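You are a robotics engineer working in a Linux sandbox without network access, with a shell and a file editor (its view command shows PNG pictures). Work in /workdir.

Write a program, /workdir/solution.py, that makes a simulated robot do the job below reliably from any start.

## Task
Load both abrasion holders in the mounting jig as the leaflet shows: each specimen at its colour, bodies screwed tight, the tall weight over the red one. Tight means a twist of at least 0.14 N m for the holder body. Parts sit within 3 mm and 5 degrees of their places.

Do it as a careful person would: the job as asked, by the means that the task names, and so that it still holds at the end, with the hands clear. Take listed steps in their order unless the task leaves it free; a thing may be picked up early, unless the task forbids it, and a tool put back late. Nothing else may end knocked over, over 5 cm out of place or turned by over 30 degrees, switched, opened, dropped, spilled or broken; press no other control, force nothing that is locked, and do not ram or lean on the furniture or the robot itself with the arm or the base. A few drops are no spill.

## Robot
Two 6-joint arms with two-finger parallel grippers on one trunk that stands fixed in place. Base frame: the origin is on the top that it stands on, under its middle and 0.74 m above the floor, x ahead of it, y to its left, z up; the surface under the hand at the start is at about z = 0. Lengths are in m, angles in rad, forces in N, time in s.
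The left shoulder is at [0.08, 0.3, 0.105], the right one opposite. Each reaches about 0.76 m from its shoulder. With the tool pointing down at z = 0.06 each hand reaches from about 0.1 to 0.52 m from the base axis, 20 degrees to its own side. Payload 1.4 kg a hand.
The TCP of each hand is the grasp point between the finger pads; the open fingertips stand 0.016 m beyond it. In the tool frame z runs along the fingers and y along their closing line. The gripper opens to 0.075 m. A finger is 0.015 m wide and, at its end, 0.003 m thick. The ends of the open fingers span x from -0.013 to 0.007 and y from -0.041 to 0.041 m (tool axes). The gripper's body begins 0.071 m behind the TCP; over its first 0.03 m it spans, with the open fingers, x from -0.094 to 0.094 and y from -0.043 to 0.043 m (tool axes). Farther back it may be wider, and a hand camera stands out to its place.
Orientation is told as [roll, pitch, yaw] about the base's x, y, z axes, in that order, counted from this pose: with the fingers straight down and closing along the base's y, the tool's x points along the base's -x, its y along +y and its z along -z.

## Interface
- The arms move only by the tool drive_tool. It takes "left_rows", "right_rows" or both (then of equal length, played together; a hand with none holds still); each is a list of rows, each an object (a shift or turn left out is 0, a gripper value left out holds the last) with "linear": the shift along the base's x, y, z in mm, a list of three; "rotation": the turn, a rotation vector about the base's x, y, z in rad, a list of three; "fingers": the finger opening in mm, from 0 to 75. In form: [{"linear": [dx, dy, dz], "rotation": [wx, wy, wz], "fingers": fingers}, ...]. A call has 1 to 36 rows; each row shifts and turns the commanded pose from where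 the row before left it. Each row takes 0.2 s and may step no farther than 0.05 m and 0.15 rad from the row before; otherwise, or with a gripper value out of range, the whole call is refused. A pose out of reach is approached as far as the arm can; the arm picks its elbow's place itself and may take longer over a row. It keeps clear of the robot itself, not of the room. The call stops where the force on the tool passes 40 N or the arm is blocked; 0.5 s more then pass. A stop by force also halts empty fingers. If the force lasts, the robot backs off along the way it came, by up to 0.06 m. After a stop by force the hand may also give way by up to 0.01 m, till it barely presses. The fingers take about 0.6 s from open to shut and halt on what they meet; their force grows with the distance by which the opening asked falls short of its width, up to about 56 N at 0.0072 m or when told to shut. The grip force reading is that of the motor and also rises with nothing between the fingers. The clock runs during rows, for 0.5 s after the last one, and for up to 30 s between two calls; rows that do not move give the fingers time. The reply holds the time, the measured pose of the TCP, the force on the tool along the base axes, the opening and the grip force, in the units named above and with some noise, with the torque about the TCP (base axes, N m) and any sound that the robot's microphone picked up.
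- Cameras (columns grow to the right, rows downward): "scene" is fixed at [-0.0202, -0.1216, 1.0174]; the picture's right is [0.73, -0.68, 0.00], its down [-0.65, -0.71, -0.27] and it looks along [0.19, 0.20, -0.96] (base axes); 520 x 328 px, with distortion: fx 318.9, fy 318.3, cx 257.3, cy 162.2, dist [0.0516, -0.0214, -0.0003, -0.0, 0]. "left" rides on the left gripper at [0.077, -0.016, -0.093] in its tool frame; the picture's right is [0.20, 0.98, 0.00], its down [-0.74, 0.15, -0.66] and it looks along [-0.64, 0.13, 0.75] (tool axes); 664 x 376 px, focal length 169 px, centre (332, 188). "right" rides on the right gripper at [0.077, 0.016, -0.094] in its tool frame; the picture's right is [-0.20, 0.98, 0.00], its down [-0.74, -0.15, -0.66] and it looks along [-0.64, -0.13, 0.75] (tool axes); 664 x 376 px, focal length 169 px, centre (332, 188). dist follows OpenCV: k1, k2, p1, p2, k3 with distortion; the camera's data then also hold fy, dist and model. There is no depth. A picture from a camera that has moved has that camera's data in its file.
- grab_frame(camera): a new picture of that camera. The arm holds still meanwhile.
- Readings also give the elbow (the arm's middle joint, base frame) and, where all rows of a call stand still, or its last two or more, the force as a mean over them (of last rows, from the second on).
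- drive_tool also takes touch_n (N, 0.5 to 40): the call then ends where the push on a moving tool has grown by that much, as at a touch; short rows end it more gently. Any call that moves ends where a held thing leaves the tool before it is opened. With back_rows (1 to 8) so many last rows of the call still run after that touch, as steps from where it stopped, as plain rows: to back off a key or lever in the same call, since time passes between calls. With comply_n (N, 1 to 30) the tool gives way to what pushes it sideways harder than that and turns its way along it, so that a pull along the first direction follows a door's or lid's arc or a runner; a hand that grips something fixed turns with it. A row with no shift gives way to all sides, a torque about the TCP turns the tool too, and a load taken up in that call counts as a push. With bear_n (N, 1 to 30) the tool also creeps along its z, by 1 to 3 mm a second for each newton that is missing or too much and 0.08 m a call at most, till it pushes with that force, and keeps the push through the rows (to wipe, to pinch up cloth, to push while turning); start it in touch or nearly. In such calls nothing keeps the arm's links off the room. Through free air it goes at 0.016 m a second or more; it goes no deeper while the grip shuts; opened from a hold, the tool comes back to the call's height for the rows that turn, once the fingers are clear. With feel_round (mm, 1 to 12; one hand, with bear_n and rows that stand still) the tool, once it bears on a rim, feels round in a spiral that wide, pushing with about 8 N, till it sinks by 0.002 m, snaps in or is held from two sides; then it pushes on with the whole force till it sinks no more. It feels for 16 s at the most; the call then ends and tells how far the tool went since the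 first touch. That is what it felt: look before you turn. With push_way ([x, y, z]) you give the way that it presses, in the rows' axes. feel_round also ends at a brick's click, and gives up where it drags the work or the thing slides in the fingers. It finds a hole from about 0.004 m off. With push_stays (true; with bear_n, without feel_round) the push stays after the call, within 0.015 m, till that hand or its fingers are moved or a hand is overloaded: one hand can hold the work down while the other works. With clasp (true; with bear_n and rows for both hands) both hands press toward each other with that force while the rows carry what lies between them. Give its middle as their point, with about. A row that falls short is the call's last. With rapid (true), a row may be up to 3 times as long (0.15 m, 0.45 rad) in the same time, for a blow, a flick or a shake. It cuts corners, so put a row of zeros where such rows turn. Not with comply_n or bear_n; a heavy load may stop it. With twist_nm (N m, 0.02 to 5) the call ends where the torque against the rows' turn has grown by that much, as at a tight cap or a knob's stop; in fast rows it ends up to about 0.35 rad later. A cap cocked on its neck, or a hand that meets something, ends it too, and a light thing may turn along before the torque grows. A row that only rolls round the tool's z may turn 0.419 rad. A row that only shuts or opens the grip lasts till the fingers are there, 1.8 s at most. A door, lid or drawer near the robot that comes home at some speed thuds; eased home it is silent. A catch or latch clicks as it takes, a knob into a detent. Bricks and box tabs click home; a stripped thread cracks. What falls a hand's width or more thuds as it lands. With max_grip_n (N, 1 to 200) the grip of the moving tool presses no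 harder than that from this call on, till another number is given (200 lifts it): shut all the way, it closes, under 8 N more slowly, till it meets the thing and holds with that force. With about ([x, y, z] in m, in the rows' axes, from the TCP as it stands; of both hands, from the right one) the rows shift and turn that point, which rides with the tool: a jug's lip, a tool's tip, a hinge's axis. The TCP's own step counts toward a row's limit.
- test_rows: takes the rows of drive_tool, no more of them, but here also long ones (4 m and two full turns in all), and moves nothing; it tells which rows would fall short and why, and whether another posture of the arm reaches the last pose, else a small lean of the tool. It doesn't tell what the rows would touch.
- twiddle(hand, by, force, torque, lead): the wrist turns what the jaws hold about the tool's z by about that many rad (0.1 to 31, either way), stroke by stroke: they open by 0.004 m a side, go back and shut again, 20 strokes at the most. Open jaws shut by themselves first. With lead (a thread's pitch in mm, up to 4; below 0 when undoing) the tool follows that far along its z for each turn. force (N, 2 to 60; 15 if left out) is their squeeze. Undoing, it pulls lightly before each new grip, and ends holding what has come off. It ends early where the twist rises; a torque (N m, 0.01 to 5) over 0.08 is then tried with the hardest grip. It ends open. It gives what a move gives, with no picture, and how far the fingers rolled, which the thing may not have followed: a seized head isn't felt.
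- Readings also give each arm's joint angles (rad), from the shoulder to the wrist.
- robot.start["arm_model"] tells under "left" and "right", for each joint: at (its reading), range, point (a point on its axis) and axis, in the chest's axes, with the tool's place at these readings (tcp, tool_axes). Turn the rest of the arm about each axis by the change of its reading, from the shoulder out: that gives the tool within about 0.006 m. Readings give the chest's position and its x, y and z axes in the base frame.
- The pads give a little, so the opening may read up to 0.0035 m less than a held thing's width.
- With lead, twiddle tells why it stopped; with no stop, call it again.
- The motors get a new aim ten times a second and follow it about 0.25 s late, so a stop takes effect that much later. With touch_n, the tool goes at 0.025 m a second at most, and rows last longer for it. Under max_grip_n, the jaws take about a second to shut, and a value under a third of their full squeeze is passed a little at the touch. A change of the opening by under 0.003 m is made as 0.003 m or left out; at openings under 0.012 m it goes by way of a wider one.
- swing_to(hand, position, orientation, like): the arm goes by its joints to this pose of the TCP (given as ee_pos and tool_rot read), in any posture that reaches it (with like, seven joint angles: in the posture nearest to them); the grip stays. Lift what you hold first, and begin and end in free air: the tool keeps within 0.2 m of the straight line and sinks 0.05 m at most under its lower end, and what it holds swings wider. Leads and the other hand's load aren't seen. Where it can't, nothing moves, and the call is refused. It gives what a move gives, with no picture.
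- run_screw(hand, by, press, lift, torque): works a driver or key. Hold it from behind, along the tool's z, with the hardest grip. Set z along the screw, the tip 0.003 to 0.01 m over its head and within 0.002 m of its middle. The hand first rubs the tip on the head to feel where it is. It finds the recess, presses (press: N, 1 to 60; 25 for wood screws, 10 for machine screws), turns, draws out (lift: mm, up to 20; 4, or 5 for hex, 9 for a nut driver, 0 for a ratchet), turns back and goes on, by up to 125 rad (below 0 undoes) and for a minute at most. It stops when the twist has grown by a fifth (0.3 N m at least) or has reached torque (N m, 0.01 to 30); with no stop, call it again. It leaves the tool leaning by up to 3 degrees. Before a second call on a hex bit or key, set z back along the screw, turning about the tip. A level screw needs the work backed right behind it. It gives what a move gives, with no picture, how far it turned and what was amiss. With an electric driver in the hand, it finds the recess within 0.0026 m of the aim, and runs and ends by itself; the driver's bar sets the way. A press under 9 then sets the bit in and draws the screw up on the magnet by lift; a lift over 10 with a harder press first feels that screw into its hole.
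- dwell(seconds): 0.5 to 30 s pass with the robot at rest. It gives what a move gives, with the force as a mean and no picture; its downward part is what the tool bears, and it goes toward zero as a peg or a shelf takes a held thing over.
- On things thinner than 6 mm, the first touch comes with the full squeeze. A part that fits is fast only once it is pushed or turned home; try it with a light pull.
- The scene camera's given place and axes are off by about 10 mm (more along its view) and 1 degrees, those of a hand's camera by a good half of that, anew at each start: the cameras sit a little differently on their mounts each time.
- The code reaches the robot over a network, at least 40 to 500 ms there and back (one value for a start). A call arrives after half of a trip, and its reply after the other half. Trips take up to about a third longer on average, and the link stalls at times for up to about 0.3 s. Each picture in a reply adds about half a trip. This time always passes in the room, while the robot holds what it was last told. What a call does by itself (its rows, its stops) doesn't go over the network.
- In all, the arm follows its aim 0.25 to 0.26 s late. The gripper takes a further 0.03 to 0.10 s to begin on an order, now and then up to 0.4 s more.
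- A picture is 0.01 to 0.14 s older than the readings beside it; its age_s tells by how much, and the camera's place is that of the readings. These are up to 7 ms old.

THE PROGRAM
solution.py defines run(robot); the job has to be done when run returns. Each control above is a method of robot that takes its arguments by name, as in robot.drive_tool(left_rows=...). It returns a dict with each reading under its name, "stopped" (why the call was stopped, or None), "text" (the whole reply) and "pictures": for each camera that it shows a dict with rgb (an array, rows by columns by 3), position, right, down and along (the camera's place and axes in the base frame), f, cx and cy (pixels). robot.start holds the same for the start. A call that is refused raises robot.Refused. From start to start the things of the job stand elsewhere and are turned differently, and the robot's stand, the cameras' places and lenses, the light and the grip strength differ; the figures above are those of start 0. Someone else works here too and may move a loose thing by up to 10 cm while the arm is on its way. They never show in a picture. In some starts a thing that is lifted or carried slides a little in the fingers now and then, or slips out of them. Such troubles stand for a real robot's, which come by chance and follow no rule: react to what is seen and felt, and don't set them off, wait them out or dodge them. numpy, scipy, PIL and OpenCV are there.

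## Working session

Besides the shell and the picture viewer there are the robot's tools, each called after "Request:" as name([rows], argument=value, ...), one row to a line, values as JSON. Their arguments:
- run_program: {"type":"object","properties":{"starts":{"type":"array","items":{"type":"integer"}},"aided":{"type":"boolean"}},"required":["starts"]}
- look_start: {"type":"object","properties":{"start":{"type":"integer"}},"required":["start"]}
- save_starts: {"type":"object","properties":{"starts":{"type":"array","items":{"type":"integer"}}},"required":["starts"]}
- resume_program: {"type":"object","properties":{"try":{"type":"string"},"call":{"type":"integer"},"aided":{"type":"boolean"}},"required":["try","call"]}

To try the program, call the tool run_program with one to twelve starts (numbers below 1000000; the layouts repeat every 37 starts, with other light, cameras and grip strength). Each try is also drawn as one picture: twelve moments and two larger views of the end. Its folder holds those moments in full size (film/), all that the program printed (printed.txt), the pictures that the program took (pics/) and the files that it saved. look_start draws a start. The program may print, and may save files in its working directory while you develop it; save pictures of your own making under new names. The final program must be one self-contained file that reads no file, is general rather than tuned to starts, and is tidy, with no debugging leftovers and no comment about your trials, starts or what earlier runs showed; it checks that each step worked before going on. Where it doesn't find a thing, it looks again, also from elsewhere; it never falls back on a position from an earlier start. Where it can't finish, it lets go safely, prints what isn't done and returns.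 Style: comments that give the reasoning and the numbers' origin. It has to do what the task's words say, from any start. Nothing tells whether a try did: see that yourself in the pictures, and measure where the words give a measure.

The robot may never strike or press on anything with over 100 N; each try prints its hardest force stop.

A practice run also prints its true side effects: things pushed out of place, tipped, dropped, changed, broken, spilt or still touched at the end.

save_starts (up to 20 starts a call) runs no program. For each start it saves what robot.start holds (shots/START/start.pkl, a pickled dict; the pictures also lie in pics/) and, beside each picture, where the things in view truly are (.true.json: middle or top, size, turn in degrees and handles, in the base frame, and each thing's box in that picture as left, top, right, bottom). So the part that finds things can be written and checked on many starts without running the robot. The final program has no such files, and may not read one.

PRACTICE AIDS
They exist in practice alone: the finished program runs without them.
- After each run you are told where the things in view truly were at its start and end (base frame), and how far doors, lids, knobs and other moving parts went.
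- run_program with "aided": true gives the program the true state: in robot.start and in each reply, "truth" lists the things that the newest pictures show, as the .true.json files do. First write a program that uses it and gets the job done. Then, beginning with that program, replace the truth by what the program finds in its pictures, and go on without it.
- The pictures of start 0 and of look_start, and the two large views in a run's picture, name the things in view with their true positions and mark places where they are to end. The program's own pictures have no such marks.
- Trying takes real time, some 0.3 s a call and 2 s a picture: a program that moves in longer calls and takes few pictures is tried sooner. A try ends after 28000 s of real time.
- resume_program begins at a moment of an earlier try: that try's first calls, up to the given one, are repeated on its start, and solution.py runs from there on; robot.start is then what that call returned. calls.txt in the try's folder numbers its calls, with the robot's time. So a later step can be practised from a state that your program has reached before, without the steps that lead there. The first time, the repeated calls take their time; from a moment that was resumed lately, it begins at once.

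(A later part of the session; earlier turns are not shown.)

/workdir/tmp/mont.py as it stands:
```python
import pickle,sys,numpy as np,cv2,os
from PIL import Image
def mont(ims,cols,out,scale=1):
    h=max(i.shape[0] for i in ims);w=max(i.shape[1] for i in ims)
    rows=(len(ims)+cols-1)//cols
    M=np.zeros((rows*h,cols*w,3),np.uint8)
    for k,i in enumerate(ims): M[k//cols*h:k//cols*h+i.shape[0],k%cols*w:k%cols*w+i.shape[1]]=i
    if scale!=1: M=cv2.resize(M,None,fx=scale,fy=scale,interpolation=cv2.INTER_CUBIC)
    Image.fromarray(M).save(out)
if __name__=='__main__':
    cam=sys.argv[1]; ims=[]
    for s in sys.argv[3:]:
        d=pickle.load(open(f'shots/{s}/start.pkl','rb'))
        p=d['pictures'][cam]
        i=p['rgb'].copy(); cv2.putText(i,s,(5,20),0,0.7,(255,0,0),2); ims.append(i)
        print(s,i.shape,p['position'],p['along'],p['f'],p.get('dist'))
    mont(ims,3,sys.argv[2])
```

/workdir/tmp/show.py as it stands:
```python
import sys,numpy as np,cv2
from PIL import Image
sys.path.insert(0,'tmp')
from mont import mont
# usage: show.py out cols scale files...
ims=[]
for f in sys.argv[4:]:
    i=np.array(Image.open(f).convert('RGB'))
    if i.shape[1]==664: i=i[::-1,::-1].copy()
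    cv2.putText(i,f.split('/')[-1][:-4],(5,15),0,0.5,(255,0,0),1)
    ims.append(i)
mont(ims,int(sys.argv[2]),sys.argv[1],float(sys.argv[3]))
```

```bash
cd /workdir && cmp solution.py tmp/solution_058.py && echo same && ls runs | tail -12 && ls runs/058_start205/pics | sed -n 1,400p | tr '\n' ' ' | cut -c1-3000; cat runs/058_start205/printed.txt | tail -40
```

```text
same
055_start136
056_start119
056_start121
056_start134
056_start136
057_start54
058_start201
058_start202
058_start203
058_start204
058_start205
058_start206
000_left.json 000_left.png 000_right.json 000_right.png 000_scene.json 000_scene.png 010_left.json 010_left.png 012_left.json 012_left.png 015_left.json 015_left.png 018_left.json 018_left.png 020_left.json 020_left.png 023_left.json 023_left.png 025_left.json 025_left.png 028_left.json 028_left.png 032_right.json 032_right.png 034_right.json 034_right.png 037_right.json 037_right.png 039_right.json 039_right.png 042_right.json 042_right.png 044_right.json 044_right.png 047_right.json 047_right.png 049_right.json 049_right.png 055_left.json 055_left.png 058_left.json 058_left.png 064_right.json 064_right.png 068_right.json 068_right.png 076_left.json 076_left.png 079_left.json 079_left.png 081_left.json 081_left.png 086_left.json 086_left.png 087_left.json 087_left.png 092_left.json 092_left.png 095_left.json 095_left.png 098_left.json 098_left.png 102_left.json 102_left.png 110_left.json 110_left.png 118_right.json 118_right.png 120_right.json 120_right.png 122_right.json 122_right.png 127_right.json 127_right.png 129_right.json 129_right.png 133_right.json 133_right.png 137_right.json 137_right.png 139_right.json 139_right.png 145_right.json 145_right.png 150_right.json 150_right.png 155_right.json 155_right.png 162_left.json 162_left.png 165_left.json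 165_left.png 167_left.json 167_left.png 170_left.json 170_left.png 171_left.json 171_left.png 174_left.json 174_left.png 178_left.json 178_left.png 180_left.json 180_left.png 191_left.json 191_left.png 199_left.json 199_left.png 205_left.json 205_left.png 215_left.json 215_left.png 217_left.json 217_left.png 219_left.json 219_left.png 221_left.json 221_left.png 225_left.json 225_left.png 228_left.json 228_left.png 230_left.json 230_left.png 233_left.json 233_left.png 237_left.json 237_left.png 246_right.json 246_right.png 260_left.json 260_left.png 262_left.json 262_left.png 264_left.json 264_left.png 272_left.json 272_left.png 273_left.json 273_left.png 276_left.json 276_left.png 279_left.json 279_left.png 281_left.json 281_left.png 290_left.json 290_left.png 295_left.json 295_left.png 305_left.json 305_left.png 307_left.json 307_left.png 309_left.json 309_left.png 313_left.json 313_left.png 316_left.json 316_left.png 319_left.json 319_left.png 323_left.json 323_left.png 325_left.json 325_left.png 333_left.json 333_left.png 335_left.json 335_left.png 344_right.json 344_right.png 358_right.json 358_right.png 360_right.json 360_right.png 362_right.json 362_right.png 366_right.json 366_right.png 367_right.json 367_right.png 371_right.json 371_right.png 375_right.json 375_right.png 377_right.json 377_right.png 383_right.json 383_right.png 385_right.json 385_right.png 397_right.json 397_right.png 399_right.json 399_right.png 401_right.json 401_right.png 406_right.json 406_right.png 407_right.json 407_right.png 411_right.json 411_right.png 414_right.json 414_right.png 417_right.json 417_right.png 425_right.json 425_right.png 427_right.json 427_right.png 430_right.json 430_right.png 442_right.json 442_
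spindle: the left arm was stopped: stopped in row 3 (left hand): the force on the tool passed its limit at 40 N (the readings are from after the stop); the commanded pose is now the measured one
Both holders are loaded.
```

```bash
cd /workdir; wc -l src/* solution.py
```

```text
   263 src/a_base.py
   199 src/b_shapes.py
   304 src/c_vision.py
   297 src/d_scene.py
   214 src/e_arm.py
   190 src/f_plan.py
   697 src/g_job.py
  2136 solution.py
  4300 total
```

```bash
cd /workdir && ls runs/058_start205/pics | grep -E '^7[2-6].*png' | tr '\n' ' '; sed -n 676,700p runs/058_start205/calls.txt | cut -c1-260; P=runs/058_start205/pics; python tmp/show.py tmp/v.png 2 1.0 $P/735_left.png $P/739_left.png $P/745_left.png $P/747_left.png
```

```text
723_left.png 725_left.png 727_left.png 730_left.png 731_left.png 735_left.png 739_left.png 745_left.png 747_left.png 753_left.png 761_left.png 768_right.png 676 1052.9 s grab_frame
677 1055.8 s drive_tool
678 1057.3 s drive_tool
679 1059.4 s drive_tool
680 1059.5 s grab_frame
681 1060.8 s test_rows
682 1064.6 s drive_tool
683 1064.8 s grab_frame
684 1066.3 s drive_tool
685 1068.4 s drive_tool
686 1069.3 s swing_to
687 1070.3 s test_rows
688 1073.0 s drive_tool
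689 1073.2 s grab_frame
690 1075.0 s drive_tool
691 1075.2 s grab_frame
692 1076.9 s drive_tool
693 1078.3 s drive_tool
694 1079.8 s drive_tool
695 1081.3 s drive_tool
696 1082.8 s drive_tool
697 1082.9 s grab_frame
698 1085.0 s drive_tool
699 1086.7 s drive_tool
700 1088.8 s drive_tool
```

View /workdir/tmp/v.png

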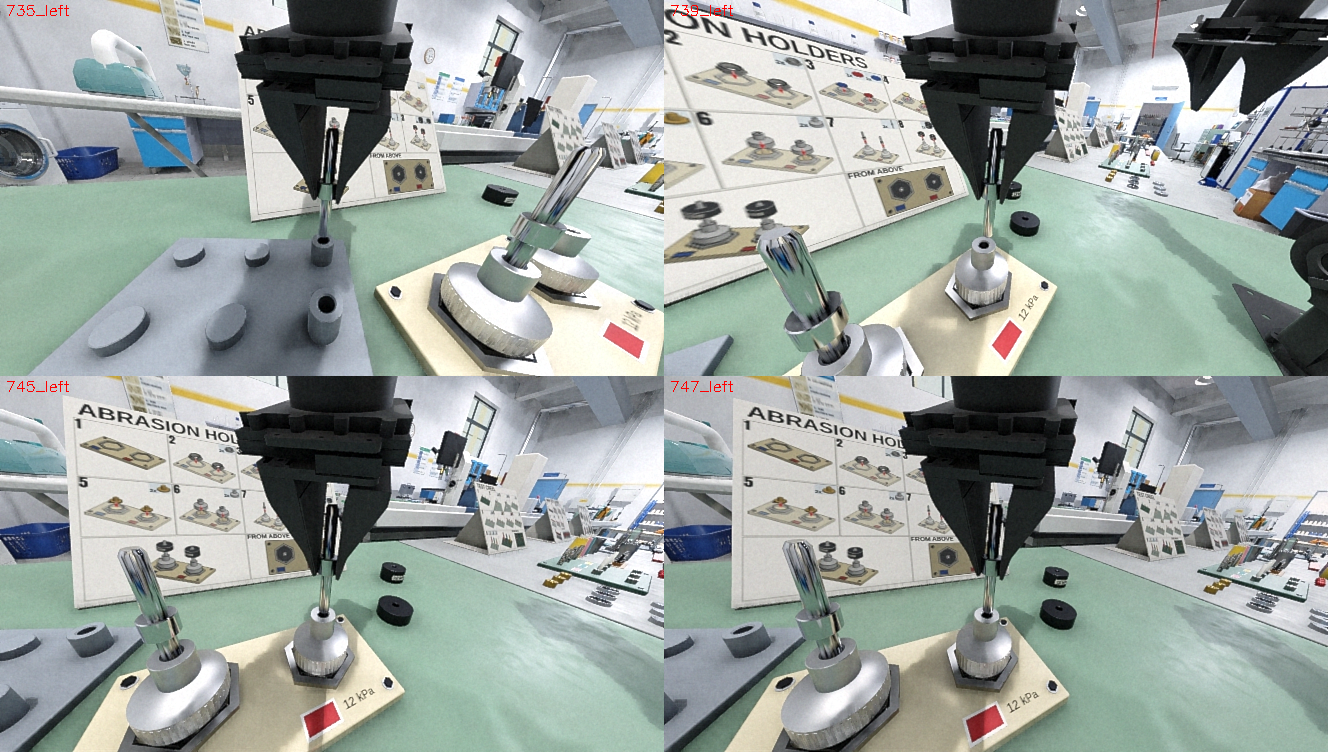

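```bash
cd /workdir && cat src/f_plan.py; cat runs/058_start205/pics/739_left.json; ls runs/058_start205; ls runs/058_start205/film
```

```text
from e_arm import *  # dev


# ---------------------------------------------------------------------------- planning

# How each kind is held: the opening that is read then, the opening on the way in and out, the
# height of the fingertips over its underside (all mm), the squeeze (N), its mass (kg), and how
# far it is lifted straight up (mm).
Hold = namedtuple("Hold", "width wide narrow tips force mass lift")
HOLDS = {
    "ring": Hold(46, 64, 56, 10, 200, 0.05, 30),            # by its collar, or else its hexagon
    "specimen": Hold(36.5, 50, 46, -3, 2, 0, 25),           # by its rim, which stands free; gently
    "foam": Hold(34.5, 50, 46, -2.5, 2, 0, 25),
    "insert": Hold(13.6, 32, 24, 8.5, 200, 0.05, 30),       # by its stem
    "body": Hold(22.8, 42, 36, 31, 200, 0.1, 35),           # by its neck
    "spindle": Hold(16.5, 32, 28, 39, 200, 0.05, 35),       # by its collar
    "low weight": Hold(53.6, 72, 68, 5, 200, 0.33, 35),
    "tall weight": Hold(53.6, 72, 68, 9, 200, 0.52, 40),
    "pinch": Hold(36, 50, 46, 5, 5, 0, 25),                 # a fallen disc: the fingers scrape the ground
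    "skirt": Hold(54.3, 70, 70, 4, 40, 0, 25),              # the body again, for turning it
    "tamp": Hold(0, 0, 0, 0, 20, 0, 25),                    # shut fingers, for pressing a disc flat
}
TILTS = np.arange(-5, 7) * 0.12     # positive where the fingers point outward and the camera sinks
PARKED = 0.9    # the bearing of an arm while the other one works: outward, clear of it
# Radius and height of the mast's pole, collar and flange, and of an arm's foot, as the cameras
# show them. The robot itself refuses poses within about MARGIN of them.
MAST, FOOT, MARGIN = ((0.025, 9), (0.04, 0.11), (0.053, 0.055)), (0.055, 0.15), 0.018


def grip_for(kind, tilt, yaw=0.0):
    """The pose in the tool of a level part that is taken with the fingers leaning by tilt."""
    R = (turn([0, -tilt, 0]) @ FINGERS_DOWN).T @ about_z(yaw)
    # The part's axis runs through the middle of the fingers' ends, which are 12 mm wide and
    # 16 mm beyond the TCP; tilted, it keeps toward their lower corner, where they reach deepest.
    return np.array([0.002 * np.sin(tilt), 0, 0.016]) - R @ UP * (HOLDS[kind].tips + 3 * abs(np.sin(tilt))) * MM, R


def grips_for(kind, tilts=TILTS):
    """The grips to choose from. In a ring's first ones its flats face the pads."""
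    yaws = np.radians([30, 0, 15, 45] if kind == "ring" else [0])
    return tuple(np.array(column) for column in zip(*(grip_for(kind, tilt, yaw) for yaw in yaws for tilt in tilts)))


def spins(kind):
    """The turns about its axis that leave a part as it is."""
    return about_z(np.linspace(0, 2 * np.pi, 6 if kind == "ring" else 48, endpoint=False))


def tool_pose(grip, p, R):
    """Where the tool has to be for the part that it holds to have the pose (p, R)."""
    tool = R @ np.swapaxes(grip[1], -1, -2)
    return p - apply(tool, grip[0]), tool


class Planner:
    """Chooses postures and paths that keep clear of the things, the mast and the other arm."""

    def __init__(self, scene, arms):
        self.scene, self.arms = scene, arms
        self.shunned = []       # postures in which the present step has failed

    def clearance(self, arm, q, opening, handled=(), load=None, margin=MARGIN):
        """The least distance of arm and load from all else; the fingers may meet what is handled."""
        middles, radii = arm.balls(q, opening, load)

        def post(place, radius, top):
            beside = np.linalg.norm((middles - place)[..., :2], axis=-1) - radius
            return np.maximum(beside, middles[..., 2] - top) - radii - margin

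        gaps = np.min([middles[..., 2] - radii] + [post(0, *size) for size in MAST], 0)
        for other in self.arms:
            # The large balls stand for the links, which start from the arm's own foot.
            gaps = np.minimum(gaps, np.where((other is arm) & (radii > 0.045), 1, post(other.chain.foot, *FOOT)))
            if other is not arm:
                theirs, sizes = other.balls(self.hub(other, PARKED), 0.075)
                for middle, size in zip(theirs[sizes > 0.023], sizes[sizes > 0.023]):
                    gaps = np.minimum(gaps, np.linalg.norm(middles - middle, axis=-1) - radii - size - 0.012 - margin)
        for thing in self.scene.things():
            if thing.parent not in self.arms:
                frame = thing.frame()
                local = (middles - frame.p) @ frame.R
                beyond = np.maximum(thing.shape.corners.min(0) - local, local - thing.shape.corners.max(0))
                near = (beyond.max(-1) - radii < 0.04) & ((thing not in handled) | (radii > 0.0065))
                # The leaflet is found by its colour alone, to about 8 mm.
                doubt = 0.008 if thing is self.scene.leaflet else 0
                gap = thing.shape.distance(local[near]) - np.broadcast_to(radii, near.shape)[near] - doubt
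                gaps[near] = np.minimum(gaps[near], gap)
        return gaps.min(-1)

    def stances(self, arm, kind, grips, p, R, rise, opening, handled, margin=MARGIN):
        """The cost of standing over a place, for each of the grips and each of the part's spins.

        The tool has to get straight down by rise to where it holds the part at the pose (p, R).
        """
        at, tool = tool_pose((grips[0][:, None], grips[1][:, None]), p, R @ spins(kind))
        heights = np.array([0, 0.3, 0.65, 1])[:, None, None, None] * rise * UP
        q, room = arm.reach(at + heights, tool)
        room = room.min(0)
        able = room > 0.05
        cost = np.full(able.shape, np.inf)
        if able.any():
            q = q[:, able]
            gap = self.clearance(arm, q, opening, handled, margin=margin).min(0)
            lean = np.arccos(np.clip(-tool[..., 2, 2], -1, 1))[able]
            # Wanted: 15 mm of room, joints off their limits, an arm that isn't stretched (the
            # elbow's angle is 0 then), upright fingers and a wrist that is little rolled.
            awkward = (3 * (1 - gap / 0.015).clip(0) ** 2 + 2 * (1 - room[able] / 0.2).clip(0) ** 2
                       + 2 * (0.8 - q[0, :, 2]).clip(0) + 2 * lean ** 2 + 0.2 * q[0, :, 5] ** 2)
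            cost[able] = np.where(gap > 0.002, awkward, np.inf)
            for posture in self.shunned:
                cost[able] += 2 * (posture.arm is arm) * (np.abs(q - posture.q).max(-1).min(0) < 0.3)
        return cost

    def permitted(self, arm, path, ends=()):
        """Ask the robot if the arm may go along the path, and on through the ends with the other one parked."""
        rows = {}
        for each in self.arms if len(ends) else [arm]:
            corners = np.vstack([each.aim, path if each is arm else [self.hub(each, PARKED)] * len(path)])
            aims = [*np.linspace(corners[:-1], corners[1:], 7, axis=1)[:, 1:].reshape(-1, 6)]
            aims += list(ends) if each is arm else aims[-1:] * len(ends)
            rows[each.name + "_rows"] = [{"linear": (shift / MM).tolist(), "rotation": w.tolist()}
                                         for shift, w in each.steps(aims)]
        try:
            return "fall short" not in arm.robot.test_rows(**rows)["text"]
        except arm.robot.Refused:
            return False

    def has_leeway(self, arm, p, R, leeway):
        """Whether the robot lets the tool come down to that pose, and be corrected by so much there."""
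        return self.permitted(arm, [self.hub(arm, 0), arm.reach(p + 0.035 * UP, R)[0]],
                              arm.reach(p + ring_of(leeway, -leeway / 2, 6), R)[0])

    def hub(self, arm, bearing, radius=0.2, z=0.23, tilt=0.3):
        """A posture with the hand drawn in, well above all parts; bearing counts outward."""
        heading = about_z(bearing * np.sign(arm.chain.foot[1]))
        R = heading @ turn([0, -tilt, 0]) @ FINGERS_DOWN
        return arm.chain.inverse(arm.chain.foot + heading @ [radius, 0, z], R)[0]

    def viewpoints(self, arm, place):
        """Postures spread over the arm's reach, those first from which it sees the place best."""
        hubs = np.array([(bearing, *rest) for bearing in np.arange(-1.75, 1.6, 0.25)
                         for rest in ((0.17, 0.17, 0), (0.2, 0.23, 0.3), (0.29, 0.19, 0.4), (0.38, 0.18, 0.55))])
        q = np.array([self.hub(arm, *hub) for hub in hubs])
        q = q[(arm.chain.room(q) > 0.03) & (self.clearance(arm, q, 0.075) > 0.02)]
        p, R, _, _ = arm.chain.forward(q)
        local = apply(np.swapaxes(R @ arm.mount[1], 1, 2), place - p - R @ arm.mount[0])
        # The fingers leave the picture free from 42 degrees over its middle to about 10 under it.
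        amiss = (np.abs(local[:, :2] / local[:, 2:].clip(0.01) - [0, -0.35]) - [1.2, 0.55]).clip(0, 2).sum(1)
        spread = []
        for posture in q[np.argsort(np.linalg.norm(local, axis=1) + 0.5 * amiss)]:
            if all(np.abs(posture - other).max() > 0.33 for other in spread):
                spread.append(posture)
        return spread

    def close_ups(self, arm, place):
        """Up to three postures with the fingertips at a place, turned at least 45 degrees from each other."""
        grips, chosen = grips_for("tamp"), []
        cost = self.stances(arm, "tamp", grips, place, np.eye(3), 0, 0.075, [])
        while len(chosen) < 3 and cost.min() < 2:
            g, k = np.unravel_index(cost.argmin(), cost.shape)
            chosen.append(arm.solve(*tool_pose((grips[0][g], grips[1][g]), place, spins("tamp")[k])))
            cost[:, np.arange(k - 5, k + 6) % cost.shape[1]] = np.inf
        return chosen

    def route(self, arm, goal, opening, load=None):
        """A path in joint space: straight if that is clear, else raised or drawn in on the way."""
        def ways_out(q):
            hub = np.r_[q[0], self.hub(arm, 0)[1:5], q[5]]
            raised = [q - np.eye(6)[1] * angle for angle in (0, 0.1, 0.22, 0.4)]
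            return np.array(raised + [r + share * (hub - r) for r in raised[::2] for share in (0.3, 0.6)] + [hub])

        def gaps(a, b):
            steps = int(np.abs(b - a)[..., :5].max() / 0.04) + 3
            return self.clearance(arm, np.linspace(a, b, min(steps, 30)), opening, load=load)

        start = arm.posture.q
        first, last = ways_out(start), ways_out(goal)
        leave, arrive = gaps(start, first), gaps(goal, last)
        # The ends may be as close as they are; between them the lag of the joints asks for 20 mm.
        short = [(np.minimum(g[0], 0.02) - g.min(0)).clip(0) for g in (leave, arrive)]
        between = gaps(*np.broadcast_arrays(first[:, None], last[None])).min(0)
        length = (np.abs(first - start).max(1)[:, None] + np.abs(first[:, None] - last).max(2)
                  + np.abs(last - goal).max(1))
        cost = 300 * (short[0][:, None] + short[1] + (0.02 - between).clip(0)) + length
        cost[between < min(0.004, leave[0, 0], arrive[0, 0]) - 1e-4] = np.inf
        for i, j in zip(*np.unravel_index(np.argsort(cost, axis=None)[:min(np.isfinite(cost).sum(), 30)], cost.shape)):
            path = [q for q, needed in ((first[i], i), (last[j], j), (goal, True)) if needed]
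            if self.permitted(arm, path):
                return path
        raise Trouble(f"the {arm.name} arm has no free way there")
{"position": [0.264, -0.0501, 0.1885], "right": [0.7467, 0.6543, -0.1204], "down": [0.3392, -0.2188, 0.9149], "along": [0.5722, -0.724, -0.3853], "f": 169.1, "cx": 332.0, "cy": 188.0, "age_s": 0.117}calls.txt
film
film.png
pics
printed.txt
solution.py
00_0s.png
01_36s.png
02_72s.png
03_149s.png
04_214s.png
05_298s.png
06_412s.png
07_565s.png
08_734s.png
09_908s.png
10_1065s.png
11_1195s.png
```

```bash
cd /workdir && sed -n 1,420p src/g_job.py
```

```text
from f_plan import *  # dev


# ---------------------------------------------------------------------------- looking about

# Bearing, radius, height and tilt of the first pictures. The hand stays drawn in, which is safe
# before anything is known, and the different openings show the camera where the fingers are.
SURVEY = ((1.1, 0.2, 0.23, 0.3), (0.45, 0.2, 0.23, 0.3), (-0.15, 0.2, 0.23, 0.3), (-0.65, 0.2, 0.23, 0.3),
          (-1.1, 0.2, 0.23, 0.3), (-1.1, 0.17, 0.16, 0), (-0.35, 0.17, 0.16, 0), (0.5, 0.17, 0.16, 0))
SURVEY_OPENINGS = (75, 50, 25, 25, 50, 25, 25, 75)


class Lookout:
    """Moves the arms about, one at a time, and keeps the scene up to date."""

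    def __init__(self, robot):
        self.belief = Belief()
        self.arms = [Arm(robot, name, self.belief) for name in ("left", "right")]
        self.scene = Scene(self.belief, self.arms)
        self.planner = Planner(self.scene, self.arms)

    def travel(self, arm, goal, opening=None):
        for other in self.arms:
            if other is not arm:
                self.park(other)
        load = arm.held.shape.corners[::3] @ arm.held.R.T + arm.held.p if arm.held else None
        path = self.planner.route(arm, goal, max(arm.posture.opening, opening or 0), load)
        arm.parked = False
        arm.move(path, rest=4, fingers=opening)
        if arm.held:    # the pads are soft: on the way it creeps by about half a millimetre and degree
            self.belief.loosen(arm.held.entries, [0.0005, 0.0001, 0.0005, 0.008, 0.008, 0.008])

    def park(self, arm):
        if not arm.parked:
            arm.move(self.planner.route(arm, self.planner.hub(arm, PARKED), arm.posture.opening))
            arm.parked = True

    def lift(self, arm, rise):
        """Raise the hand straight up, or by the shoulder where the wrist's range doesn't allow that."""
        tool = arm.frame()
        try:
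            path = arm.line(tool.p + rise * UP, tool.R)
        except Trouble:
            path = [arm.dip(arm.posture.q, -rise)]
        arm.move(path, pace=0.5, rest=3)

    def look(self, arm, *things):
        """Take a picture, place the camera by jig and board, and tell which of the things it shows."""
        view = arm.look()
        for plate in (self.scene.jig, self.scene.board):
            if plate.parent:
                self.scene.locate(view, plate)
        return view, [self.scene.locate(view, thing) for thing in things]

    def wake(self, arm):
        """Lift the hand straight over the spindles that it may straddle, then draw it in."""
        p, R, _, _ = arm.chain.forward(arm.posture.q)
        away = p - arm.chain.foot
        bearing = np.arctan2(away[1], away[0])
        for tilt in (0.3, 0.45, 0.15, 0.6, 0):
            leaning = turn(about_z(bearing) @ [0, -tilt, 0]) @ R
            if arm.chain.room(arm.chain.inverse(np.r_[p[:2], 0.18], leaning, arm.posture.q)[0]) > 0.05:
                break
        arm.move(arm.line(np.r_[p[:2], 0.18], leaning))
        arm.synchronise()
        arm.move([self.planner.hub(arm, bearing * np.sign(arm.chain.foot[1])), self.planner.hub(arm, PARKED)])
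        arm.parked = True

    def sweep(self, arm, turned):
        views = []
        for (bearing, *rest), opening in zip(SURVEY, SURVEY_OPENINGS):
            arm.move([self.planner.hub(arm, bearing + turned, *rest)], rest=4, fingers=opening * MM)
            views.append(arm.look())
            for finger in views[-1].hand[:2]:
                fit = views[-1].fit(finger)
                if fit.quality > 0.4:       # right fits give 0.5 to 0.8
                    views[-1].accept(fit)
        arm.move([self.planner.hub(arm, PARKED)])
        return views

    def calibrate(self, views):
        """Learn an arm's errors from the jig, outward from the picture that shows it best."""
        first = self.scene.find_plate(self.scene.jig, views)
        for view in sorted(views, key=lambda view: np.abs(view.posture.q - first.posture.q).sum()) if first else ():
            self.scene.recall(view)
        return bool(first)

    def survey(self):
        scene, views, known = self.scene, {arm: [] for arm in self.arms}, {}
        for arm in self.arms:
            self.wake(arm)
        for turned in (0, 0.25, -0.2):
            for arm in self.arms:
                views[arm] += self.sweep(arm, turned)
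                known[arm] = known.get(arm) or self.calibrate(views[arm])
            sure = [view for arm in self.arms if known[arm] for view in views[arm]]
            if sure and scene.find_plate(scene.board, sure):
                break
        else:
            raise Trouble("the jig and the specimens' board aren't found")
        scene.stock_board()
        scene.find_leaflet(sure)
        # Now the hands may reach out. Close pictures of the jig tell how the stretched arms sag.
        for arm in self.arms:
            for count, q in enumerate(self.planner.viewpoints(arm, scene.jig.frame().p)[:6]):
                if count < 2 or not known[arm]:
                    self.travel(arm, q, 0.075)
                    views[arm].append(self.look(arm)[0] if known[arm] else arm.look())
                    known[arm] = known[arm] or self.calibrate(views[arm])
            if not known[arm]:
                raise Trouble(f"the {arm.name} camera doesn't find the jig")
        every = [view for arm in self.arms for view in views[arm]]
        for view in every:
            scene.recall(view)
        scene.find_leaflet(every)
        scene.find_parts(every)
        for arm in self.arms:
            self.belief.reset(arm.drift, arm.DRIFT)

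    def seek(self, part, seats=()):
        """Look for a missing part: first round the place where it was, then everywhere."""
        arms = sorted(self.arms, key=lambda arm: np.linalg.norm(part.last_place - arm.chain.foot))
        over = part.last_place + (part.shape.corners[:, 2].max() + 0.06) * UP      # clear of it, even on a ring
        stops = [self.planner.close_ups(arm, over) + self.planner.viewpoints(arm, part.last_place) for arm in arms]
        views = []
        # The part itself rates about 1 and clutter up to 0.65; a find between these has to wait
        # until more pictures have shown nothing better.
        for first, last, detour, enough in ((0, 4, 0.12, 0.8), (4, 8, 0.25, 0.7), (8, None, 0.4, 0.6)):
            for arm, postures in zip(arms, stops):
                for q in postures[first:last]:
                    self.travel(arm, q, 0.075)
                    views.append(self.look(arm)[0])
                    self.scene.forget_gone(views[-1])
                self.scene.find_parts(views)
                if part.rack and not part.parent:
                    self.scene.find_fallen(part, views, seats, detour, enough)
                if part.parent:
                    return
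        raise Lost(f"the {part.kind} isn't found")


# ---------------------------------------------------------------------------- the job

# Where each kind belongs, in mm over the pocket's floor: the height of its underside when it is
# home, when it meets what guides it, and when it may be let go; and how well (mm) it is aimed.
Seat = namedtuple("Seat", "home rim release aim")
SEATS = {
    "ring": Seat(0, 5, 2.5, 0.7),
    "specimen": Seat(2, 16, 22.5, 0.5),
    "foam": Seat(4, 16, 22, 0.5),
    "insert": Seat(6.5, 16, 9.5, 0.5),
    "body": Seat(11.4, 16, 13, 0.5),
    "spindle": Seat(35, 56.4, 39, 0.6),
    "low weight": Seat(89, 130, 92, 0.8),
    "tall weight": Seat(89, 130, 92, 0.8),
}
POCKETS = np.array([[-55, 8, 12], [55, 8, 12]]) * MM
FINGERTIPS = np.array([[6.5, 0, 16], [-6, 0, 16]]) * MM     # the corners of their ends, in the tool
SIDES = ("left", "right")
DISCS = ("specimen", "foam")
SLENDER = ("spindle", "low weight", "tall weight")      # fitted by the spindle's thin shaft
STANDING = ("ring", "insert", "body", "low weight", "tall weight")     # can be set down on the table
# Where to aim (mm off the axis) after each miss; the holes are about 1 mm wider than the parts.
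SECOND_AIMS = ((0, 0), (0, 0), (1.2, 0), (-1.2, 0), (0, 1.2), (0, -1.2))
# The shoulder's pushes (rad) beyond its friction: the last one makes about 7 N at mid reach.
PUSHES = (0.006, 0.016, 0.028)
# The twist (N m, as read) that tells the thread's end. Friction reads as about 0.1, so this is
# well over the 0.14 that is asked for. The thread is two turns long.
TIGHT = 0.5


class Job(Lookout):
    """Builds the two holders, part by part."""

    def __init__(self, robot):
        super().__init__(robot)
        self.stacks = [[], []]      # what has been put at each of the jig's two stations
        self.turned = [0.0, 0.0]    # how far each body has been screwed on

    # ------------------------------------------------------------------------ places

    def guide(self, kind, station):
        """What sets the axis along which a part of that kind goes to its place.

        Ring and body have 0.5 mm of play round the pocket's axis, less than a picture of them is
        off. The spindle leans in its bore, so a weight has to follow it.
        """
        return self.stacks[station][5] if "weight" in kind else self.scene.jig

    def seat(self, kind, station, height):
        """The point on that axis at a height in mm over the pocket's floor."""
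        jig, guide = self.scene.jig.frame(), self.guide(kind, station).frame()
        floor = jig.p + jig.R @ POCKETS[station]
        foot = guide.p if "weight" in kind else floor
        return foot + guide.R[:, 2] * (floor[2] + height * MM - foot[2])

    def height(self, part, station):
        """How high (mm) the part is over its station's floor."""
        return (part.frame().p - self.seat("ring", station, 0))[2] / MM

    def off_axis(self, part, station):
        """How far (mm) the part is from its station's axis."""
        return np.linalg.norm(part.frame().p - self.seat(part.kind, station, self.height(part, station))) / MM

    def lies_flat(self, part):
        """Whether it is a disc that has fallen lower than the pedestals, so that its rim isn't free."""
        return part.kind in DISCS and part.frame().p[2] < 0.017

    def in_hand(self, arm):
        tool, own = arm.frame(), arm.held.frame()
        return (own.p - tool.p) @ tool.R, tool.R.T @ own.R

    # ------------------------------------------------------------------------ choosing

    def delivery(self, arm, kind, grips, station):
        """The costs of the stances from which a part in these grips can be brought to its seat."""
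        seat = SEATS[kind]
        low, handled = seat.release - 2, [self.scene.jig, *self.stacks[station]]
        return self.planner.stances(arm, kind, grips, self.seat(kind, station, low), self.scene.jig.frame().R,
                                    (seat.rim + 18 - low) * MM, HOLDS[kind].narrow * MM, handled)

    def free_spots(self, arm, kind, grips):
        """Places on the table where a part could be set down, with the stances there."""
        spots = self.scene.bare[np.linalg.norm(self.scene.bare - [0.4, 0, 0], axis=1) < 0.3]
        spots = spots[self.scene.gaps(spots + 0.005 * UP) > 0.055]
        rise, opening = HOLDS[kind].lift * MM, HOLDS[kind].wide * MM
        costs = [self.planner.stances(arm, kind, grips, spot, np.eye(3), rise, opening, []) for spot in spots]
        return spots, np.reshape(costs, (len(spots), len(grips[0]), len(spins(kind))))

    def gripping(self, part, grip, spin, rise=0.0):
        """The tool's pose for taking the part. A slight lean is left for the pads to straighten."""
        frame = part.frame()
        R = (about_z(yaw_of(frame.R)) if frame.R[2, 2] > np.cos(0.1) else frame.R) @ spin
        return tool_pose(grip, frame.p + (frame.R - R) @ UP * HOLDS[part.kind].tips * MM + rise * UP, R)

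    def choose(self, part, station):
        """The arm, grip and spin for taking the part, and where to set it down if no grip suits both ends."""
        kind, hold = part.kind, HOLDS[part.kind]
        grips = grips_for("pinch", TILTS[np.abs(TILTS) < 0.2]) if self.lies_flat(part) else grips_for(kind)
        handled = [part, *(self.stacks[station] if self.off_axis(part, station) < 10 else ())]
        pose = self.gripping(part, (np.zeros(3), np.eye(3)), np.eye(3))
        take = np.array([self.planner.stances(arm, kind, grips, *pose, hold.lift * MM, hold.wide * MM, handled, 0)
                         for arm in self.arms])
        take[:, len(TILTS):] += 1.5     # a grip over a ring's corners turns it if it is a little low
        give = np.array([self.delivery(arm, kind, grips, station).min(1) for arm in self.arms])
        onward, leeway = give[None], np.full(take.shape, 0.008)
        for limit in (4, np.inf):
            if limit > 4 and kind in STANDING:
                (spots, left), (_, right) = (self.free_spots(arm, kind, grips) for arm in self.arms)
                there = np.stack([left, right], 1).min(3)
                onward = np.vstack([onward, there + (there + give).min((1, 2), keepdims=True) + 1.5])
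            while (total := take + onward.min(0)[..., None]).min() < limit:
                a, g, k = best = np.unravel_index(total.argmin(), total.shape)
                arm, grip, way = self.arms[a], (grips[0][g], grips[1][g]), onward[:, a, g].argmin()
                if self.planner.has_leeway(arm, *self.gripping(part, grip, spins(kind)[k]), leeway[best]):
                    print("  choose", kind, station, arm.name, total.min(), "take", take[best], "tilt", TILTS[g % len(TILTS)], g // len(TILTS), leeway[best], spots[way - 1] if way else None)  # dev
                    return arm, grip, spins(kind)[k], spots[way - 1] if way else None
                # Where it is tight at the robot's body, less leeway is the last resort.
                take[best] += 3 if leeway[best] > 0.002 else np.inf
                leeway[best] = 0.002
        if part in self.scene.loose:
            part.forget()       # seen from afar, its place may be 15 mm off, so it is looked at anew
        raise Trouble(f"no arm can take the {kind} to its place")

    # ------------------------------------------------------------------------ taking and letting go

    def holds(self, arm, kind):
        return abs(arm.posture.opening / MM - HOLDS[kind].width) < 4.5

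    def watch(self, arm, *others):
        """Make sure that the part is still held, and tell whether a new picture shows it."""
        if not self.holds(arm, arm.held.kind):
            raise Trouble(f"the {arm.held.kind} has slipped out of the fingers")
        return self.look(arm, arm.held, *others)[1][0]

    def pick(self, arm, part, grip, spin):
        hold, planned, flat = HOLDS[part.kind], part.frame().p, self.lies_flat(part)

        def pose(rise):
            return self.gripping(part, grip, spin, rise)

        def confirm():
            view, (seen,) = self.look(arm, part)
            if part in self.scene.loose and seen is False:
                part.forget()
            gone = self.scene.forget_gone(view)
            if not part.parent or gone or np.linalg.norm(part.frame().p - planned) > 0.012:
                raise Trouble("things don't lie as they did")
            return seen

        # The first look is from over the tallest loose part, in case one has been moved here.
        hover = arm.solve(*pose(hold.lift * MM))
        self.travel(arm, arm.dip(hover, min(hold.tips + hold.lift - 70, 0) * MM), hold.wide * MM)
        sightings = [confirm()]
        for rise in (hold.lift * MM, 0.012):
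            arm.move(arm.line(*pose(rise)), pace=0.5, rest=3)
            sightings.append(confirm())
        if not any(sightings):
            part.forget()
            raise Trouble(f"the {part.kind} isn't where it was")
        part.rack = part.parent, part.p
        arm.move(arm.line(*pose(0.002)), pace=0.4, rest=3)
        for _ in range(2):
            settled = arm.settle(*pose(0), part.frame().p + UP * hold.tips * MM, (0.0012, 0.0014, 0.03, 0.06))
            confirm()
            if settled:
                break
        if flat:    # 4 mm more than the fingertips have to go, so that they rest on the ground
            arm.press(0.009, 0)
            arm.relax()
        if part.kind not in DISCS:
            arm.fingers(0, 7)       # under 8 N the jaws shut slowly, so they don't strike the part
        arm.fingers(0, (HOLDS["pinch"] if flat else hold).force)
        print("   gripped", part.kind, arm.posture.opening, arm.reply[arm.name + "_finger_force"])  # dev
        if not self.holds(arm, part.kind):
            raise Trouble(f"the fingers didn't close on the {part.kind}")
        part.hand_over(arm, [0.001, 0.0003, 0.001, 0.008, 0.02, 0.04 * (part.kind == "ring")])
        # Closing has brought the gripped place to the middle between the fingers.
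        part.p[1] -= (part.p + part.R @ UP * (hold.tips + 4) * MM)[1]
        arm.held, arm.posture = part, arm.posture._replace(payload=hold.mass)
        self.lift(arm, hold.lift * MM)
        self.watch(arm)

    def let_go(self, arm, opening, relax=True):
        arm.held, arm.posture = None, arm.posture._replace(payload=0.0)
        if relax:
            arm.relax()
        arm.fingers(opening)

    def set_down(self, arm, spot=None):
        """Stand the held part on the table: at that spot, or wherever it is easiest."""
        part, hold = arm.held, HOLDS[arm.held.kind]
        spots, costs = self.free_spots(arm, part.kind, tuple(g[None] for g in self.in_hand(arm)))
        costs = costs[:, 0] + (0 if spot is None else 50 * np.linalg.norm(spots - spot, axis=1, keepdims=True))
        if not np.isfinite(costs).any():
            raise Trouble(f"there is no place to set the {part.kind} down")
        s, k = np.unravel_index(costs.argmin(), costs.shape)
        spot, R = spots[s], spins(part.kind)[k]
        self.travel(arm, arm.solve(*tool_pose(self.in_hand(arm), spot + hold.lift * MM * UP, R)))
        self.watch(arm)
        arm.move(arm.line(*tool_pose(self.in_hand(arm), spot + 0.007 * UP, R)), pace=0.4, rest=3)
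        for push in PUSHES[:2]:
            arm.press(part.frame().p[2] + 0.002, push)
        frame = part.frame()
        self.let_go(arm, hold.wide * MM)
        part.put(self.belief, frame.p * [1, 1, 0], about_z(yaw_of(frame.R)), lying(0.002, 0.1 * (part.kind == "ring")))
        self.lift(arm, hold.lift * MM)

    def fetch(self, part, station):
        for _ in range(3):
            arm, grip, spin, spot = self.choose(part, station)
            self.pick(arm, part, grip, spin)
            if spot is None:
                return
            self.set_down(arm, spot)
        raise Trouble(f"the {part.kind} can't be taken so that it fits")

    # ------------------------------------------------------------------------ fitting

    def place(self, arm, station):
        """Bring the held part to its seat, let it go there, and see that it has stayed."""
        part, stack = arm.held, self.stacks[station]
        cost = self.delivery(arm, part.kind, tuple(g[None] for g in self.in_hand(arm)), station)[0]
        if np.isinf(cost.min()):
            raise Trouble(f"the {part.kind} can't be brought to its place as it is held")

        def pose(height, aside=0.0, twist=0.0):
            R = self.scene.jig.frame().R @ spins(part.kind)[cost.argmin()] @ about_z(twist)
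            return tool_pose(self.in_hand(arm), self.seat(part.kind, station, height) + aside, R)

        self.travel(arm, arm.solve(*pose(SEATS[part.kind].rim + 18)))
        self.watch(arm, *stack[5:])
        if part.kind in DISCS:
            # The fingers don't fit into the ring, and touching its rim would push them aside:
            # the disc is dropped in with the fingertips 4.5 mm over the rim.
            p, R = self.in_hand(arm)
            height = SEATS[part.kind].rim + 4.5 - ((FINGERTIPS - p) @ R)[:, 2].min() / MM
            self.line_up(arm, station, lambda: pose(height), height, 0)
        else:
            self.insert(arm, station, pose)
        if not self.holds(arm, part.kind):
            raise Trouble(f"the {part.kind} has slipped out of the fingers")
        self.let_go(arm, HOLDS[part.kind].narrow * MM, part.kind not in DISCS)
        self.assume_seated(part, station)
        self.lift(arm, 0.01 if part.kind == "spindle" else 0.02)
        # Little shows of what lies in the ring: the insert has been felt home, and the discs will be.
        if part.kind not in (*DISCS, "insert") and not self.look(arm, part)[1][0]:
            stack.pop().forget()
            raise Trouble(f"the {part.kind} isn't seen in its place")
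        print("    placed", part.kind, self.height(part, station), self.off_axis(part, station))  # dev

    def line_up(self, arm, station, pose, height, gap):
        """Look and correct in turn, until the held part is at that pose, or a dip by gap over it."""
        kind, sightings = arm.held.kind, []
        arm.move([arm.dip(arm.solve(*pose(), arm.posture.q), -gap - 0.001)], pace=0.4, rest=3)
        within = (SEATS[kind].aim * MM, 0.003 if gap else 0.002, 0.025, 0.025 if kind == "ring" else 0.2)
        for _ in range(4):
            sightings.append(self.watch(arm))
            if arm.settle(*pose(), self.seat(kind, station, height), within, gap):
                break
        # The spindle's thin, mirroring shaft isn't always made out, but the pads keep it straight.
        # A disc that shows badly from four headings is risked, as tamping will tell if it is in.
        if not (any(sightings) or kind == "spindle" or kind in DISCS and len(self.planner.shunned) > 2):
            raise Trouble(f"the {kind} isn't seen between the fingers")

    def insert(self, arm, station, pose):
        """Lower the held part until it is felt to be home; if it meets a rim, aim anew."""
        part, seat = arm.held, SEATS[arm.held.kind]
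        inside = max(seat.release, seat.rim - 4)

        def height():
            return self.height(part, station)

        def descend(goal):
            for push in PUSHES:
                if height() > goal:
                    arm.press((height() - goal + 1.5) * MM, push)
            report("dipped")  # dev

        def wring():
```

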